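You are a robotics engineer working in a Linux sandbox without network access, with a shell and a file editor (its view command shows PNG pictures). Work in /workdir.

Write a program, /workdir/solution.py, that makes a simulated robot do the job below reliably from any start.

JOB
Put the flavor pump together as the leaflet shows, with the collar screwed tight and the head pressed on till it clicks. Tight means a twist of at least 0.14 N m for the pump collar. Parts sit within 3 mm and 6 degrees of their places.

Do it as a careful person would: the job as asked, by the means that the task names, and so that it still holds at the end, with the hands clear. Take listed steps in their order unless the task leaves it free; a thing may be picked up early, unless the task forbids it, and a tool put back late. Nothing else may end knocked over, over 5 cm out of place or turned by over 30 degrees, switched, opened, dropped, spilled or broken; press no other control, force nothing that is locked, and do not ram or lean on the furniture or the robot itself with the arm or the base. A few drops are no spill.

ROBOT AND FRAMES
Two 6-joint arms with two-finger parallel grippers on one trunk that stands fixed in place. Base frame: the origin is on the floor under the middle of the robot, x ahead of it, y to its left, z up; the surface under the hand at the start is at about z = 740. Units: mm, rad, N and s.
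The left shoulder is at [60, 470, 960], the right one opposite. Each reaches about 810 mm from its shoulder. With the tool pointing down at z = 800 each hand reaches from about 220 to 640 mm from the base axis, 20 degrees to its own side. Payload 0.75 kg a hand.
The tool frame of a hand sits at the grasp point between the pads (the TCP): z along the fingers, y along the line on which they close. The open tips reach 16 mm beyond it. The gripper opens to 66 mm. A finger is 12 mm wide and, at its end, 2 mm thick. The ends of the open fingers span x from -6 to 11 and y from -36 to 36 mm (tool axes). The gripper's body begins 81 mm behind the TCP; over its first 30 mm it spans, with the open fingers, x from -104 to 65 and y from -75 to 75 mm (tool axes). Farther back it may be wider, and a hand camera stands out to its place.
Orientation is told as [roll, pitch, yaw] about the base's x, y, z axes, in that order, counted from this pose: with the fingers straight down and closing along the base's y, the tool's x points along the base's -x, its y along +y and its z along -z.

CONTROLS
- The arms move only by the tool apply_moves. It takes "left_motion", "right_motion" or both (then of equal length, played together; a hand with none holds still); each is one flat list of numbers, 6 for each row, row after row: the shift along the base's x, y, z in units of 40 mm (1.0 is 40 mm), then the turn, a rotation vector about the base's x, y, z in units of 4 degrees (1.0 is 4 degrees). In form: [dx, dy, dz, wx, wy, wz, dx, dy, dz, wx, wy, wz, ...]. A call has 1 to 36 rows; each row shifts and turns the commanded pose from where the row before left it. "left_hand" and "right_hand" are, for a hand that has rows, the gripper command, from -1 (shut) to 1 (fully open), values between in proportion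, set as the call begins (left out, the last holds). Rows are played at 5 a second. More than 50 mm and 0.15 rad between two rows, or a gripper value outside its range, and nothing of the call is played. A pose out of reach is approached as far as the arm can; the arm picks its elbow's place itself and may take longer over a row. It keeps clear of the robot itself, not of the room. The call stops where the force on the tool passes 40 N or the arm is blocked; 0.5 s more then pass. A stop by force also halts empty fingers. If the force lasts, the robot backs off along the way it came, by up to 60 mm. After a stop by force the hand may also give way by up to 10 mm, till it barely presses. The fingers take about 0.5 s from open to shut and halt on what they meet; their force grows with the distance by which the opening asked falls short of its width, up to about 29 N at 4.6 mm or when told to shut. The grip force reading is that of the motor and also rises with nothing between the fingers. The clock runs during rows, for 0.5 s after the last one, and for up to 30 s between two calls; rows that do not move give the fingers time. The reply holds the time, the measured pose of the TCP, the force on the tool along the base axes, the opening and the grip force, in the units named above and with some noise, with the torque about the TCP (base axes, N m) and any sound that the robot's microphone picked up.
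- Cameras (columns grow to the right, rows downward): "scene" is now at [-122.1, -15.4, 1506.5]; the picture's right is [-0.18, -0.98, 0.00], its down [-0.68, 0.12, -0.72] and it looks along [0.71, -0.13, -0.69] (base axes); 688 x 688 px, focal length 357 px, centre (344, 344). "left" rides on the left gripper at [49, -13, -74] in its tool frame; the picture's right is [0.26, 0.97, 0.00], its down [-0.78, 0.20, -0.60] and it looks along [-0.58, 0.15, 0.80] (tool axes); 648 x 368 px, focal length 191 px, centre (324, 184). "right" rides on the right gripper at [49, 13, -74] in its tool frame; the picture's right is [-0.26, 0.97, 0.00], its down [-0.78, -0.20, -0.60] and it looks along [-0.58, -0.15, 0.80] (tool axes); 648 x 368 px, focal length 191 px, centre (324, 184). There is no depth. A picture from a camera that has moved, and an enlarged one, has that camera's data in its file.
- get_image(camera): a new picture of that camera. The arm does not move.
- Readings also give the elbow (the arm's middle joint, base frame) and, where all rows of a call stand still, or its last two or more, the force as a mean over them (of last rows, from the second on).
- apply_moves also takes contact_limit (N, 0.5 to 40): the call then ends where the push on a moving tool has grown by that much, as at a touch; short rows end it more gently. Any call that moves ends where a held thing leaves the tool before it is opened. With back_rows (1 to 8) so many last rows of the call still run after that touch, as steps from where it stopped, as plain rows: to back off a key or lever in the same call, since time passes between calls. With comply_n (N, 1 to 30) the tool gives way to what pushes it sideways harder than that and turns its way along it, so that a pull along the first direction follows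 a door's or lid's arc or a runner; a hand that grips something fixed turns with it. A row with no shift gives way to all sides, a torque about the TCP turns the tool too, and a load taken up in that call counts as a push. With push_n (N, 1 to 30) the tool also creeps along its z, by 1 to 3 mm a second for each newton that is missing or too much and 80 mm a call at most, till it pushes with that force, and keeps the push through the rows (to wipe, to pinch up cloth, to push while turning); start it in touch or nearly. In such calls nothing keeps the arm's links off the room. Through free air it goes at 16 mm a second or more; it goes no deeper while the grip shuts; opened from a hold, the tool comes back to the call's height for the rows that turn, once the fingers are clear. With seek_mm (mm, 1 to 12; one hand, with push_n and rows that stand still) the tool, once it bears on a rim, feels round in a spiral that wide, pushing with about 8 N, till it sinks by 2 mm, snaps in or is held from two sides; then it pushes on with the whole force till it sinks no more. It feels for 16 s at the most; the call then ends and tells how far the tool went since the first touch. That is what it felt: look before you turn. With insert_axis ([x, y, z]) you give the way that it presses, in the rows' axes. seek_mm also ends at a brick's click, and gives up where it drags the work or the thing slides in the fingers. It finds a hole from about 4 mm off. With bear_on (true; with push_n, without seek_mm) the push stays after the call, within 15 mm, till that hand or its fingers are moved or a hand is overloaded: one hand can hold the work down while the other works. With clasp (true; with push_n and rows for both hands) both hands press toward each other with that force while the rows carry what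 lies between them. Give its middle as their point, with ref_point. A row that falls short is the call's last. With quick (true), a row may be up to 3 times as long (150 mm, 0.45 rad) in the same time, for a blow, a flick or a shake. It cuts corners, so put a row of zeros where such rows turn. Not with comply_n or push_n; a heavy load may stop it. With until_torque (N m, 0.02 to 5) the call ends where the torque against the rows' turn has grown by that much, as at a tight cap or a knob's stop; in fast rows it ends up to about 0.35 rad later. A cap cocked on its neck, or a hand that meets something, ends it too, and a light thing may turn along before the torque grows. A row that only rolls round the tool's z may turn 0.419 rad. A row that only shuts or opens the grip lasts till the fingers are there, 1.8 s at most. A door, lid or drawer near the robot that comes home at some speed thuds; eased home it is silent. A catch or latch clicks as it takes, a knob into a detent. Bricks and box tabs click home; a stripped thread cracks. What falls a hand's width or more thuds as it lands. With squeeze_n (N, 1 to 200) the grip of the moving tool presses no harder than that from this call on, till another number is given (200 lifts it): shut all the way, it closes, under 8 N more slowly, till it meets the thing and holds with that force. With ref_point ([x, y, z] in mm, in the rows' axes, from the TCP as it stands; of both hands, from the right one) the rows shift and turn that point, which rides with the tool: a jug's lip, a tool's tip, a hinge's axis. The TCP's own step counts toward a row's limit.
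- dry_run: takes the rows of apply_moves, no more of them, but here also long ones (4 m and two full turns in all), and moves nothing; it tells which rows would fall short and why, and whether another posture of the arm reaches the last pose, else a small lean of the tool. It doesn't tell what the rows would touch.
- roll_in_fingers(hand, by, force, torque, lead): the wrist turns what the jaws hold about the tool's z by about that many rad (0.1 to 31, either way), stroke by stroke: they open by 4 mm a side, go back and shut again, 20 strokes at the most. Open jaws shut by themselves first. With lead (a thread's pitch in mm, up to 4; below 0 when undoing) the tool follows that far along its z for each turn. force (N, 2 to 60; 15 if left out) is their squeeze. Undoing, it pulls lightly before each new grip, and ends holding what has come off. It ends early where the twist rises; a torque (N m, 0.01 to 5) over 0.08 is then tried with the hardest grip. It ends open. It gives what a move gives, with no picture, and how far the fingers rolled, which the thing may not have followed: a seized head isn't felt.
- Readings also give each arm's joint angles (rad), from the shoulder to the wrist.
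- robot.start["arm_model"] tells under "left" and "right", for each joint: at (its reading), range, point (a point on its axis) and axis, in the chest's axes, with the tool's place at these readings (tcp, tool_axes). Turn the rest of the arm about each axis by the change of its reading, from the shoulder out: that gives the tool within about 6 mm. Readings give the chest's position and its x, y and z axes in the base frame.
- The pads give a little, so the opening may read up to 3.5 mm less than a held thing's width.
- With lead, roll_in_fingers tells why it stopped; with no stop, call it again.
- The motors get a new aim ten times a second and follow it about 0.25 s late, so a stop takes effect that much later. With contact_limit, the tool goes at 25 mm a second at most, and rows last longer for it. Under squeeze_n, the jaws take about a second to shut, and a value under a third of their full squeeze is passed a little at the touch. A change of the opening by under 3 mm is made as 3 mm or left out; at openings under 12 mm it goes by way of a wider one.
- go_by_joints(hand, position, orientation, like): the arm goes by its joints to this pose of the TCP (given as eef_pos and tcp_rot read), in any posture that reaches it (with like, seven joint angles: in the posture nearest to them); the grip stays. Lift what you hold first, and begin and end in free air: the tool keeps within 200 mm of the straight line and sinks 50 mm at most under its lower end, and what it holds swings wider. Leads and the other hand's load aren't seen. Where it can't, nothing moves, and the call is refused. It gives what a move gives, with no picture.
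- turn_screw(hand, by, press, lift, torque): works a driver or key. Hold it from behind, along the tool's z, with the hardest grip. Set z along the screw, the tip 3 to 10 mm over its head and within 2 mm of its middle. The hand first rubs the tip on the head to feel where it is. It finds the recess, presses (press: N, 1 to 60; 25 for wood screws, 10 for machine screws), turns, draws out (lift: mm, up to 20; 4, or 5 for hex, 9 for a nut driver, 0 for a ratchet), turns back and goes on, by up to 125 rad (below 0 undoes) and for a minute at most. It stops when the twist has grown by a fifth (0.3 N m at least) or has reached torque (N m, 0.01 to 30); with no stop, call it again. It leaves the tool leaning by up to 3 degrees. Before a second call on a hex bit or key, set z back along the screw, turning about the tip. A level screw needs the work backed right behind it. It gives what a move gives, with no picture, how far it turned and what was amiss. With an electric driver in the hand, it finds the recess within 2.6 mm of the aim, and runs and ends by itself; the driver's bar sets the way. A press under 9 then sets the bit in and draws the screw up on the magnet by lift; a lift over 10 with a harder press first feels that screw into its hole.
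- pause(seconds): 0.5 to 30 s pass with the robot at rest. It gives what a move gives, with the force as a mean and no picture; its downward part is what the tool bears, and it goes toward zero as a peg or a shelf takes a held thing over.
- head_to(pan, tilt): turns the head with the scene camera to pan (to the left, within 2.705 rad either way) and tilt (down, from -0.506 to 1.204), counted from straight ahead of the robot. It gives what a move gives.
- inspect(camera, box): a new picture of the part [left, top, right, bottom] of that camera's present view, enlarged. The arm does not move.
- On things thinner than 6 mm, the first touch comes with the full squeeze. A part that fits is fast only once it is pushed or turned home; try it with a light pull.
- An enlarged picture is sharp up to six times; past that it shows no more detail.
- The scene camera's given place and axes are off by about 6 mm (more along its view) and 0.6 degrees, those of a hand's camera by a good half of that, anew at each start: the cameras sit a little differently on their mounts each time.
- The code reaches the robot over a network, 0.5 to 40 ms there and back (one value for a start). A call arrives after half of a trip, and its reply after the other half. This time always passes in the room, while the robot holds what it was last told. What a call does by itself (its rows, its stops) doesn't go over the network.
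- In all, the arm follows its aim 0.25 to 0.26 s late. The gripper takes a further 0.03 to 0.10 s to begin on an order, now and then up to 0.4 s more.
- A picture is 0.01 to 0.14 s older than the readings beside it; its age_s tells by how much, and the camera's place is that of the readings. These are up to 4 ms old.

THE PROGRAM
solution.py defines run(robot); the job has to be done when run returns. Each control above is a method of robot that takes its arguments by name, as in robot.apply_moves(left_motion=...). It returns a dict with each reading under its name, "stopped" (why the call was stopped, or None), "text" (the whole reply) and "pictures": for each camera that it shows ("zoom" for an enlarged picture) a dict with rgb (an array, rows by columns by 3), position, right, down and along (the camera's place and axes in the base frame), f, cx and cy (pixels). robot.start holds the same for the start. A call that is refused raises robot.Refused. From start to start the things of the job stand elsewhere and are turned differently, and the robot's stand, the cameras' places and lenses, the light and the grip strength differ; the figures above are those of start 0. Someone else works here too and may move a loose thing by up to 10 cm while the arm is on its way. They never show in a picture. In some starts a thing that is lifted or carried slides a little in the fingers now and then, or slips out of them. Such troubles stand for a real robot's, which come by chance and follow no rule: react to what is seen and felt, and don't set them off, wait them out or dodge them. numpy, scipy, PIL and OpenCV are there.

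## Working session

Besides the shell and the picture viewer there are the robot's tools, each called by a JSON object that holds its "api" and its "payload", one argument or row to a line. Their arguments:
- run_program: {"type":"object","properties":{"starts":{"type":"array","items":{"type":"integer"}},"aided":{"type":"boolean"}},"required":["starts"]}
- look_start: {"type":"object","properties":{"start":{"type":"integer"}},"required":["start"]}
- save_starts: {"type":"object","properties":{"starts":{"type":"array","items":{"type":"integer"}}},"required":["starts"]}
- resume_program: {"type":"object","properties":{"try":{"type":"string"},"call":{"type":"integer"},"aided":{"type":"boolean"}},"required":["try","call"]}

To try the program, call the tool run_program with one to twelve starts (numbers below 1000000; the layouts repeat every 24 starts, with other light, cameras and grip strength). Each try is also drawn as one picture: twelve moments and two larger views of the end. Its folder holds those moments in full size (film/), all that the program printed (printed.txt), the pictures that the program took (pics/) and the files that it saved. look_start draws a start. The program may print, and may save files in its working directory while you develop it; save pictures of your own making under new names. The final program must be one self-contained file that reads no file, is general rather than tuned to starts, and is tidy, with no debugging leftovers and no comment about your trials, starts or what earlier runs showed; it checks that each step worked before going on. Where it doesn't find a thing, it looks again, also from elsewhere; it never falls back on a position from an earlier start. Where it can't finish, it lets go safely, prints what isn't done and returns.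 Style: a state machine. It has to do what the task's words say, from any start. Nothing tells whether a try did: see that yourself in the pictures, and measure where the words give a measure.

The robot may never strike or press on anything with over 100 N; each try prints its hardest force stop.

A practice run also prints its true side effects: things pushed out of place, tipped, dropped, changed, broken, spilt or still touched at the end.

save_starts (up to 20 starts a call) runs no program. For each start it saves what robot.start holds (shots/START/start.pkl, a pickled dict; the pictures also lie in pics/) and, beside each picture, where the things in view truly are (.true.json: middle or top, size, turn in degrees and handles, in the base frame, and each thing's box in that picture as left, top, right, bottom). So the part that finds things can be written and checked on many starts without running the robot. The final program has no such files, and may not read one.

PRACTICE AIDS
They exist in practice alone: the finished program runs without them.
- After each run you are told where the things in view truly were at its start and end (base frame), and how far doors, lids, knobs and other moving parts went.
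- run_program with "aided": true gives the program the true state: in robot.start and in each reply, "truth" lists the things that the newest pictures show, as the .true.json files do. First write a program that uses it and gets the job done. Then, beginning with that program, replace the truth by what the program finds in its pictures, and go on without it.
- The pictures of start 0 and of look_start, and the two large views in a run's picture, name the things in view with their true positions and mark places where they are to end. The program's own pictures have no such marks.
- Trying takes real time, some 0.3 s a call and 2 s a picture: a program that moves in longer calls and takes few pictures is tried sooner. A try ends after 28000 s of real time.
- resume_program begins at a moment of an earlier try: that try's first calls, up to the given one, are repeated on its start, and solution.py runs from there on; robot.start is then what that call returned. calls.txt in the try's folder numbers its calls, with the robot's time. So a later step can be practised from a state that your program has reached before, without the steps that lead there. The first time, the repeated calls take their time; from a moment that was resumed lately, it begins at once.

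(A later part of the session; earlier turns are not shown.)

View /tmp/m.png

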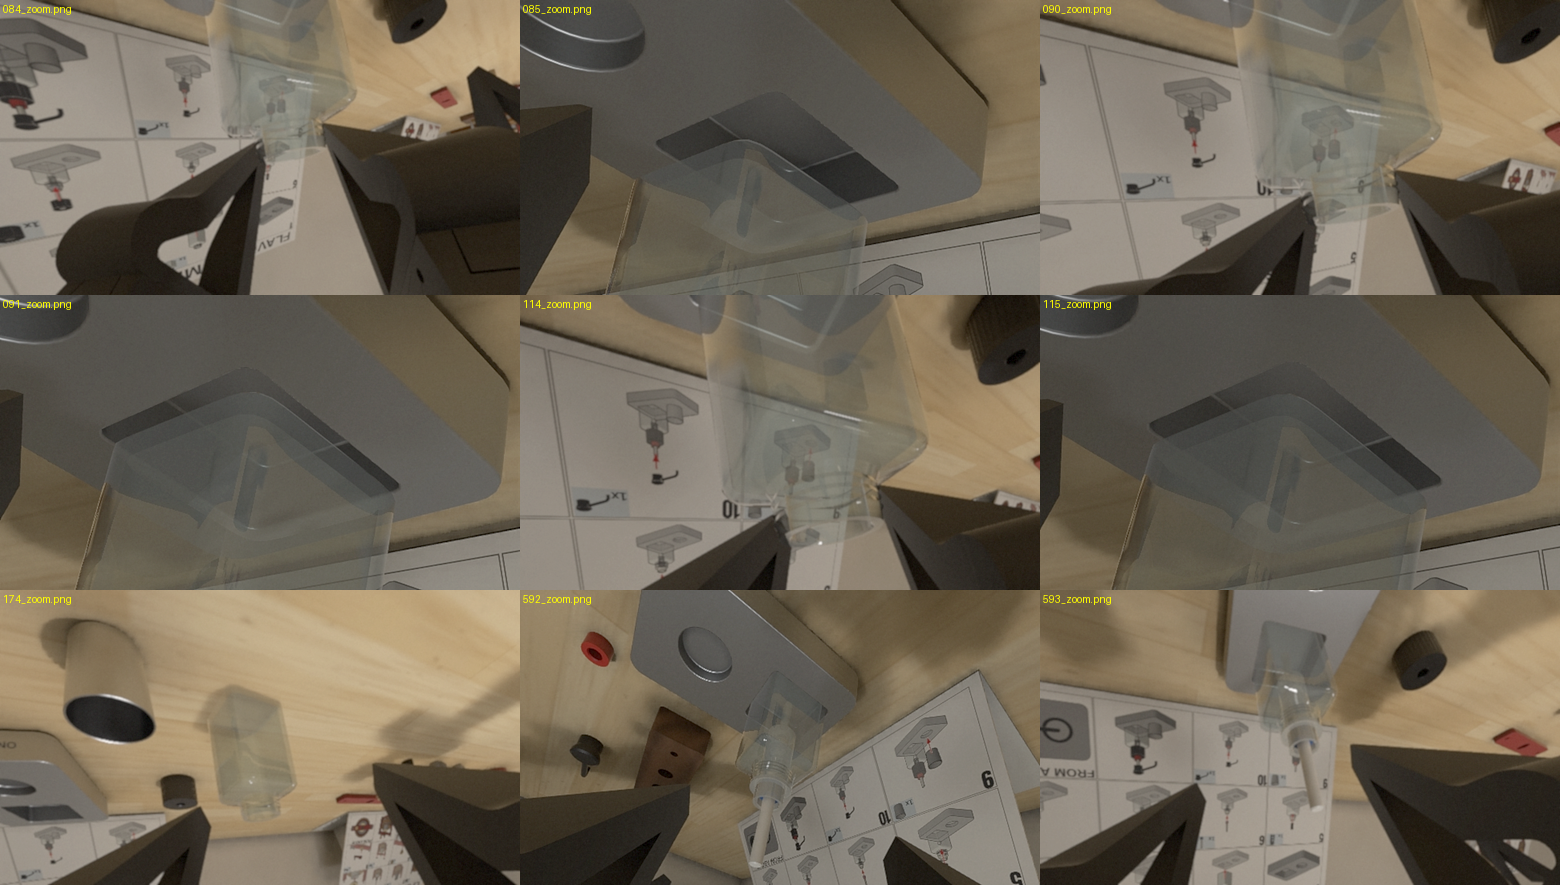

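```bash
cd /workdir; ls; wc -l dev/*.py solution.py
```

```text
__pycache__
cand_044.py
dev
dev_c4
dev_c5
dev_c6
dev_c7
dev_c8
dev_c9
dev_old
final_037.py
pics
runs
shots
solution.py
start0
   235 dev/arm.py
    58 dev/arm0.py
    13 dev/build.py
   460 dev/cell.py
    70 dev/dbg.py
     5 dev/ed.py
   117 dev/eyes.py
    43 dev/fitstand.py
    17 dev/head.py
   374 dev/job.py
   117 dev/kin.py
    31 dev/mini.py
    59 dev/mock.py
    17 dev/mont.py
    28 dev/plans.py
     7 dev/plays.py
    18 dev/plot.py
   144 dev/scan.py
    34 dev/shapes.py
    28 dev/t_blob.py
     9 dev/t_bore.py
    14 dev/t_cal.py
    21 dev/t_col.py
    21 dev/t_flip.py
    13 dev/t_flip2.py
    19 dev/t_hand.py
    18 dev/t_hand2.py
    17 dev/t_loc.py
    14 dev/t_peer.py
    15 dev/t_plan.py
     8 dev/t_rake.py
    11 dev/t_reg.py
    15 dev/t_right.py
     5 dev/t_s2.py
    22 dev/t_scan.py
    27 dev/t_seek.py
    18 dev/t_susp.py
     4 dev/t_x.py
    24 dev/util.py
   311 dev/vis.py
   370 dev/world.py
    26 dev/x10.py
    18 dev/x11.py
    29 dev/x12.py
    48 dev/x13.py
    30 dev/x14.py
    18 dev/x15.py
    15 dev/x16.py
    35 dev/x17.py
    29 dev/x18.py
    14 dev/x19.py
    29 dev/xc.py
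   106 dev/xdev.py
    39 dev/xdrop.py
    36 dev/xdrop3.py
   101 dev/xlog.py
    15 dev/xreach.py
     1 dev/xres.py
    18 dev/xslip.py
    22 dev/xslip2.py
     5 dev/xstop.py
  2189 solution.py
  5674 total
```

```bash
cd /workdir/dev; cat job.py
```

```text
class State(Enum):
    CALIBRATE = auto()
    SURVEY = auto()
    PICK = auto()
    RAKE = auto()
    SET_DOWN = auto()
    INSERT = auto()
    PRESS = auto()
    CHECK = auto()
    SCREW = auto()
    RECOVER = auto()
    FINISH = auto()
    GIVE_UP = auto()
    END = auto()


class Step:
    """One picture of the leaflet: a part goes down over or into a mouth and ends at seat, in the stand's frame.

    mouth: its height on the target. tip: the height on the part that meets it first, and sight: how far above the
    mouth that is for the last look. The part is taken down by depth at most and may be let go from enough on.
    """

    def __init__(self, words, part, seat, target, mouth, depth, enough, tip=0.0, sight=5.0):
        self.words, self.part, self.seat, self.target = words, part, np.array(seat), target
        self.spot = np.append(self.seat[:2] * (target.shape is STAND), mouth)
        self.depth, self.enough, self.tip, self.sight = depth, enough, tip, sight


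HOVER = 22
ASIDES = ((0, 0), (0, 0), (1.2, 0), (-1.2, 0), (0, 1.2), (0, -1.2))
THREAD_GRIP = Grip(18, 45, 4)
THREAD_LENGTH, THREAD_PITCH = 7.0, 3.5
TIGHT = 0.25
HARDEST_PRESS = 34
AWKWARD = 25
MOST_SETBACKS, MOST_STATES = 9, 250


class Job:
    """The state machine: each state is a method that returns the next state, or raises a Setback."""

    def __init__(self, robot):
        cell = self.cell = Cell(robot)
        self.steps = [
            Step("jar into the square pocket", cell.jar, (0, 42.5, 8), cell.stand, 30, 25, 12),
            Step("barrel into the jar", cell.barrel, (0, 42.5, 19.5), cell.jar, 105, 63, 11, tip=34),
            Step("ball into the barrel", cell.ball, (0, 42.5, 57), cell.barrel, 110, 1, -2),
            Step("spring into the barrel", cell.spring, (0, 42.5, 71), cell.barrel, 110, 16, 7),
            Step("plunger into the barrel", cell.plunger, (0, 42.5, 109), cell.barrel, 110, 30, 12),
            Step("collar screwed on", cell.collar, (0, 42.5, 99), cell.plunger, 74, 55, 40, tip=31, sight=36),
            Step("dose ring onto the stem", cell.ring, (0, 42.5, 133), cell.plunger, 74, 52, 15),
            Step("cup into the round pocket", cell.cup, (0, -34.7, 20), cell.stand, 30, 14, 6),
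            Step("head pressed on", cell.head, (0, 42.5, 169.5), cell.plunger, 74, 20, 2)]
        self.calibrated = self.tight = self.clicked = False
        self.setbacks, self.failed, self.spot = 0, [], None

    def run(self, state=State.CALIBRATE):
        for count in range(MOST_STATES + 1):
            if state is State.END:
                break
            ENTER(self, state)
            try:
                state = getattr(self, state.name.lower())() if count < MOST_STATES else self.give_up()
            except Exception as trouble:
                SAY(traceback.format_exc()) if not isinstance(trouble, Setback) else None
                state = State.RECOVER if self.bears(trouble) else State.GIVE_UP

    def bears(self, setback):
        """Counts a setback; False once the step has had too many."""
        print(f"Setback: {setback}")
        self.setbacks += 1
        return self.setbacks <= MOST_SETBACKS

    @property
    def step(self):
        return self.steps[0]

    def mouth(self, up=0.0):
        """The upright frame of the step's mouth, turned like the stand."""
        step = self.step
        return pose(apply(step.target.pose, step.spot) + UP * up, about(2, yaw_of(self.cell.stand.pose)))

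    def tool_at(self, up, aside=(0, 0)):
        """The tool's pose that holds the part's tip that far above the mouth."""
        return shifted(self.mouth(up - self.step.tip), [*aside, 0]) @ inv(self.step.part.pose)

    def calibrate(self):
        if self.cell.survey([self.cell.stand], [self.cell.stand]):
            raise Setback("the stand is nowhere to be seen")
        self.cell.calibrate()
        self.calibrated = True
        return State.SURVEY

    def survey(self):
        """Looks over the table, and goes on with the step from where its part is."""
        cell, part = self.cell, self.step.part
        for thing in cell.survey(cell.loose(), [cell.stand, part, part.base]):
            if thing is not part:
                raise Setback(f"the {thing.name} is nowhere to be seen")
        if cell.held():
            return State.INSERT if cell.held() is part and self.setbacks % 4 != 3 else State.SET_DOWN
        if part.pose is None or np.linalg.norm(part.pose[:3, 3] - apply(cell.stand.pose, self.step.seat)) < 12:
            return State.CHECK
        return State.PICK

    def clearing(self):
        """A plan to take away a loose part that is so near to the step's part that it is in the fingers' way."""
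        cell, part = self.cell, self.step.part
        others = [thing for thing in cell.loose() if thing.grips and thing is not part and thing.pose is not None]
        gaps = {thing: thing.shape.distance(apply(inv(thing.pose), part.skin())).min() for thing in others}
        plans = (Planner(cell.arms, thing, cell.obstacles(thing), self.failed).away_from(part.middle())
                 for thing in sorted(others, key=gaps.get) if gaps[thing] < 40)
        return next(filter(None, plans), None)

    def pick(self):
        """Plans the carry and takes the step's part, or first a part that is in its way."""
        cell, step = self.cell, self.step
        goal = self.mouth(-step.tip - step.depth)
        planner = Planner(cell.arms, step.part, cell.obstacles(step.part), self.failed)
        plan = planner.first_leg(goal, step.depth + step.tip + 10)
        if plan is None and planner.fallen:
            plan = planner.righting()
        if plan is None or plan.cost > AWKWARD:
            plan = self.clearing() or plan
        if plan is None and step.part.base is None and self.bears(f"no grip reaches the {step.part.name}"):
            return State.RAKE
        if plan is None:
            raise Setback(f"no hand can take the {step.part.name} to its place")
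        SAY("  plan", plan.part.name, plan.arm.side, plan.cost, lean_of(plan.part.pose @ plan.take), plan.grip.height, "" if plan.goal is goal else plan.goal[:3, 2:].T.ravel())
        on_stem = plan.part is cell.head and cell.head.base is cell.plunger
        self.failed.append((plan.arm, plan.part.pose @ plan.take))
        cell.take(plan)
        self.failed.pop()
        if on_stem:
            return State.PRESS
        plan.arm.slide(cell.lifted(plan.arm, shifted(plan.arm.tool(), UP * 40), 10))
        self.spot = None if plan.goal is goal else plan.goal
        return State.INSERT if self.spot is None else State.SET_DOWN

    def rake(self):
        """Pushes a part that no grip reaches over the table, with the fingers shut; it is then looked for anew."""
        cell, part = self.cell, self.step.part
        arm, start, stroke = plan_rake(cell.arms, part, cell.obstacles(part))
        cell.rest(cell.other(arm))
        arm.grip(0)
        cell.travel(arm, shifted(start, UP * 50))
        arm.settle(shifted(start, UP * 40), RAKE.point, 1.5, 4)
        if arm.sink(start, RAKE.point, force=3.5) > 8:
            raise Setback(f"the fingers didn't get down behind the {part.name}")
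        part.pose = shifted(part.pose, stroke * 0.8)
        arm.slide(shifted(start, stroke), contact_limit=12)
        arm.slide(shifted(start, stroke * 0.8))
        arm.slide(shifted(start, stroke * 0.8 + UP * 60))
        part.lose()
        return State.SURVEY

    def set_down(self):
        """Puts the held part on the table, to be taken anew."""
        cell, part = self.cell, self.cell.held()
        arm, spot, self.spot = part.holder, cell.parking(part) if self.spot is None else self.spot, None
        cell.suit(part, spot)
        cell.travel(arm, cell.lifted(arm, shifted(spot, UP * 30) @ inv(part.pose), 12))
        doubt, guesses = cell.in_hand(part, wide=True)
        place, shares = cell.refine([cell.shoot(arm, part.skin(), 1.5)], {part: doubt}, arm, guesses)[part]
        if shares[0] > part.likeness:
            part.pose = place
        middle = apply(part.pose, part.shape.middle)
        arm.slide(shifted(spot, UP * 15) @ inv(part.pose), contact_limit=12)
        arm.settle(shifted(spot, UP * 10) @ inv(part.pose), middle, 2, 3)
        arm.sink(shifted(spot, UP * -10) @ inv(part.pose), middle, force=3.5)
        cell.let_go(arm, part.grip.opening)
        part.pose = shifted(spot, (part.pose - spot)[:3, 3] * [1, 1, 0])
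        if not stands(spot):
            part.lose()
        return State.SURVEY

    def align(self, arms, wide):
        """Finds the held part and the target together, from the given hands."""
        cell, step = self.cell, self.step
        part, target = step.part, step.target
        reach = 32 if wide else 20
        ends = np.vstack([apply(self.mouth(), box((-reach, reach), (-reach, reach), (-22, 0))),
                          apply(part.place(), box((-14, 14), (-14, 14), (0, 20 + step.tip * (part is cell.barrel))))])
        target.pivot = pose(step.spot)
        doubt, guesses = cell.in_hand(part, wide)
        spreads = {part: doubt, target: [4, 4, 3, 0.01, 0.01, 0.04] if wide else [1.8, 1.8, 1.5, 0.01, 0.01, 0.005]}
        found = cell.refine([cell.shoot(arm, ends, 1.1) for arm in arms], spreads, part.holder, guesses)
        for thing, (_, shares) in found.items():
            if thing is not cell.ball and not np.nan_to_num(shares).max() > thing.likeness:
                raise Setback(f"the {thing.name} isn't where it should be")
        part.pose = found[part][0]
        cell.note(target, found[target][0])

    def insert(self):
        """Lines the held part up over its mouth and lowers it, trying a little aside where it meets the rim."""
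        cell, step = self.cell, self.step
        part, arm = step.part, step.part.holder
        if not np.isfinite(cell.suit(part, self.mouth(-step.tip - step.depth))):
            return State.SET_DOWN
        cell.travel(arm, self.tool_at(step.tip + HOVER))
        eyes = [arm]
        if cell.watch(cell.other(arm), self.mouth()[:3, 3], self.tool_at(0)):
            eyes.append(cell.other(arm))
        self.align(eyes, wide=True)
        for aside in ASIDES:
            arm.slide(self.tool_at(step.sight + 3), contact_limit=12)
            arm.settle(self.tool_at(step.sight), apply(part.pose, UP * step.tip), 0.8, 2.0)
            self.align(eyes, wide=False)
            tip = apply(part.pose, UP * step.tip)
            if step.sight > 10:
                arm.slide(self.tool_at(6), contact_limit=12)
            arm.settle(self.tool_at(4, aside), tip, 0.5, 2.0)
            depth = step.depth - arm.sink(self.tool_at(-step.depth, aside), tip, steer=8)
            SAY("  sunk", depth, arm.miss(self.tool_at(0), tip)[:2], arm.push(), arm.gap())
            if depth > step.enough and cell.holds(part):
                break
            arm.slide(shifted(arm.tool(), UP * (depth + step.sight + 3)))
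        else:
            raise Setback(f"the {part.name} doesn't go in")
        if part is cell.head:
            return State.PRESS
        cell.let_go(arm, min(part.grip.opening + 2, 66))
        part.base = step.target
        return State.CHECK

    def press(self):
        """Turns the head on the stem till its spout points to the cup, and presses it on."""
        cell, head = self.cell, self.cell.head
        arm, foot = head.holder, head.pose[:3, 3]
        level = self.tool_at(arm.miss(self.tool_at(0), foot)[2] * -1)
        if np.abs(arm.miss(level, foot)[3:]).max() > 0.04:
            arm.slide(level)
        if not self.clicked:
            self.clicked = arm.bear_down(self.tool_at(-self.step.depth - 5), foot, HARDEST_PRESS)
        SAY("  pressed", self.clicked, arm.miss(self.tool_at(0), foot)[:3], arm.push())
        arm.relax()
        cell.let_go(arm, 55)
        head.base = self.step.target
        return State.CHECK

    def seating(self, seat):
        """Looks at the step's part from both hands: its pose in the room, or None if it isn't at about its seat."""
        cell, part, stand = self.cell, self.step.part, self.cell.stand
        middle = apply(stand.pose @ seat, part.shape.middle)
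        eyes = [arm for arm in cell.arms if cell.watch(arm, middle, cell.other(arm).tool())] or cell.arms
        part.pose = stand.pose @ seat
        points = np.vstack([part.skin(), apply(stand.pose, box((-55, 55), (-20, 85), (30,)))])
        part.pivot, stand.pivot = pose(part.shape.middle), pose([0, 42.5, 30])
        spreads = {part: [2.5, 2.5, 6, 0.03, 0.03, 0.08 if part is cell.head else 0.015],
                   stand: [3, 3, 1.5, 0.005, 0.005, 0.04]}
        found = cell.refine([cell.shoot(arm, points) for arm in eyes], spreads, eyes[0])
        if not np.nan_to_num(found[stand][1]).max() > stand.likeness:
            raise Setback("the stand isn't where it was")
        cell.note(stand, upright(found[stand][0]))
        place, shares = found[part]
        return stand.pose @ inv(found[stand][0]) @ place if np.nanmean(shares) > part.likeness else None

    def check(self):
        """Sees whether the step's part sits in its place, and goes on to the next step if it does."""
        cell, step = self.cell, self.step
        part, loose = step.part, step.part is cell.collar and not self.tight
        seat = pose(step.seat + UP * THREAD_LENGTH * loose)
        if part in (cell.ball, cell.spring):
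            place = cell.stand.pose @ seat if cell.in_barrel(part) else None
        else:
            place = self.seating(seat)
        if place is None:
            part.lose()
            raise Setback(f"the {part.name} isn't in its place")
        part.pose, part.base = place, step.target
        off = between(seat, inv(cell.stand.pose) @ part.pose)
        off[5] = wrap(off[5], part.symmetry) if part.symmetry else 0
        SAY("  seated", off[:3], np.degrees(off[3:]))
        sits = np.hypot(*off[:2]) < 5 and off[2] < 3 and np.abs(off[3:]).max() < 0.085
        if not sits or part is cell.head and not self.clicked and self.setbacks < 2:
            if not self.bears(f"the {part.name} doesn't sit right"):
                return State.GIVE_UP
            if part is not cell.collar or loose:
                return State.PICK
            self.tight, loose = False, True
        part.pose = upright(part.pose)
        if loose:
            return State.SCREW
        self.steps.pop(0)
        self.setbacks, self.failed = 0, []
        return State.SURVEY if self.steps else State.FINISH

    def screw(self):
        """Turns the collar by swinging the hand round it, stroke by stroke, till it resists."""
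        cell, collar, grip = self.cell, self.cell.collar, THREAD_GRIP
        obstacles = cell.obstacles(collar, cell.plunger, cell.barrel)
        arm, tilt, (first, last) = plan_swing(cell.arms, collar, grip, obstacles)

        def tool(spin, down=0.0):
            return shifted(collar.pose @ grip.tool(spin, tilt), -UP * down)

        def swing(start, end, down, speed):
            spins = np.linspace(start, end, int(abs(end - start) / 0.05) + 2)[1:]
            path = [arm.solve(tool(spin, down)) for spin in spins]
            if any(q is None for q in path) or not arm.follow(path, speed):
                raise Setback("the hand was stopped at the collar")

        middle = (first + last) / 2
        cell.approach(collar, arm, grip.tool(middle, tilt))
        arm.slide(tool(middle), contact_limit=12)
        swing(middle, first, 0, 0.7)
        marks = np.linspace(first, last, int((first - last) / 0.1) + 2)
        twists, turned = [], 0.0
        while not self.tight:
            if turned > 2 * np.pi * (THREAD_LENGTH / THREAD_PITCH + 1.2):
                raise Setback("the collar doesn't get tight")
            if len(twists) % 3 == 2:
                cell.study(collar, arm, 1.5)
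            arm.settle(tool(first), grip.point, 1.0, 2.5, 8)
            if abs(arm.grip(0, squeeze_n=grip.squeeze) - grip.width) > 4.5:
                raise Setback("the fingers missed the collar")
            idle, stroke = np.median(twists, axis=0) if twists else np.full(len(marks) - 1, 0.07), []
            for start, end, usual in zip(marks, marks[1:], idle):
                swing(start, end, 2.5, 0.9)
                stroke.append(arm.reading("torque")[2])
                self.tight = stroke[-1] - usual > TIGHT
                if self.tight:
                    break
            STROKES.append((np.degrees(turned), *stroke, *arm.miss(tool(end), grip.point)[:3], collar.pose[2, 3]))
            arm.grip(58)
            twists.append(stroke)
            turned += first - end
            collar.pose = shifted(collar.pose, -UP * THREAD_PITCH * (first - end) / (2 * np.pi))
            swing(end, middle if self.tight else first, 0, 1.2)
        SAY("  screwed", np.degrees(turned), len(twists), np.concatenate(twists)[-6:])
        cell.let_go(arm, 66)
        return State.CHECK

    def recover(self):
        """Frees the hands and notes a part that is lost."""
        cell = self.cell
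        for arm in cell.arms:
            arm.anchor()
            part = cell.load(arm)
            if part and not cell.holds(part):
                part.lose()
            if cell.load(arm) is None and arm.gap() < 60:
                arm.grip(min(arm.gap() + 16, 66))
            if cell.room(arm, arm.tool()) < 30:
                arm.slide(cell.lifted(arm, shifted(arm.tool(), UP * 30), 15))
        if not self.calibrated:
            return State.CALIBRATE
        return State.SURVEY if self.steps else State.FINISH

    def finish(self):
        self.cell.rest(*self.cell.arms)
        print("The pump is put together.")
        return State.END

    def give_up(self):
        """Puts down what is held, on a free spot or else right below, takes the hands away and says what is left."""
        cell = self.cell
        with suppress(Exception):
            self.recover()
        for arm in cell.arms:
            with suppress(Exception):
                if cell.load(arm):
                    self.set_down()
            with suppress(Exception):
                if cell.load(arm):
                    cell.lower(arm)
                cell.rest(arm)
        print("Not done: " + ("; ".join(step.words for step in self.steps) or "hands taken back to rest"))
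        return State.END


def run(robot):
    Job(robot).run()
```

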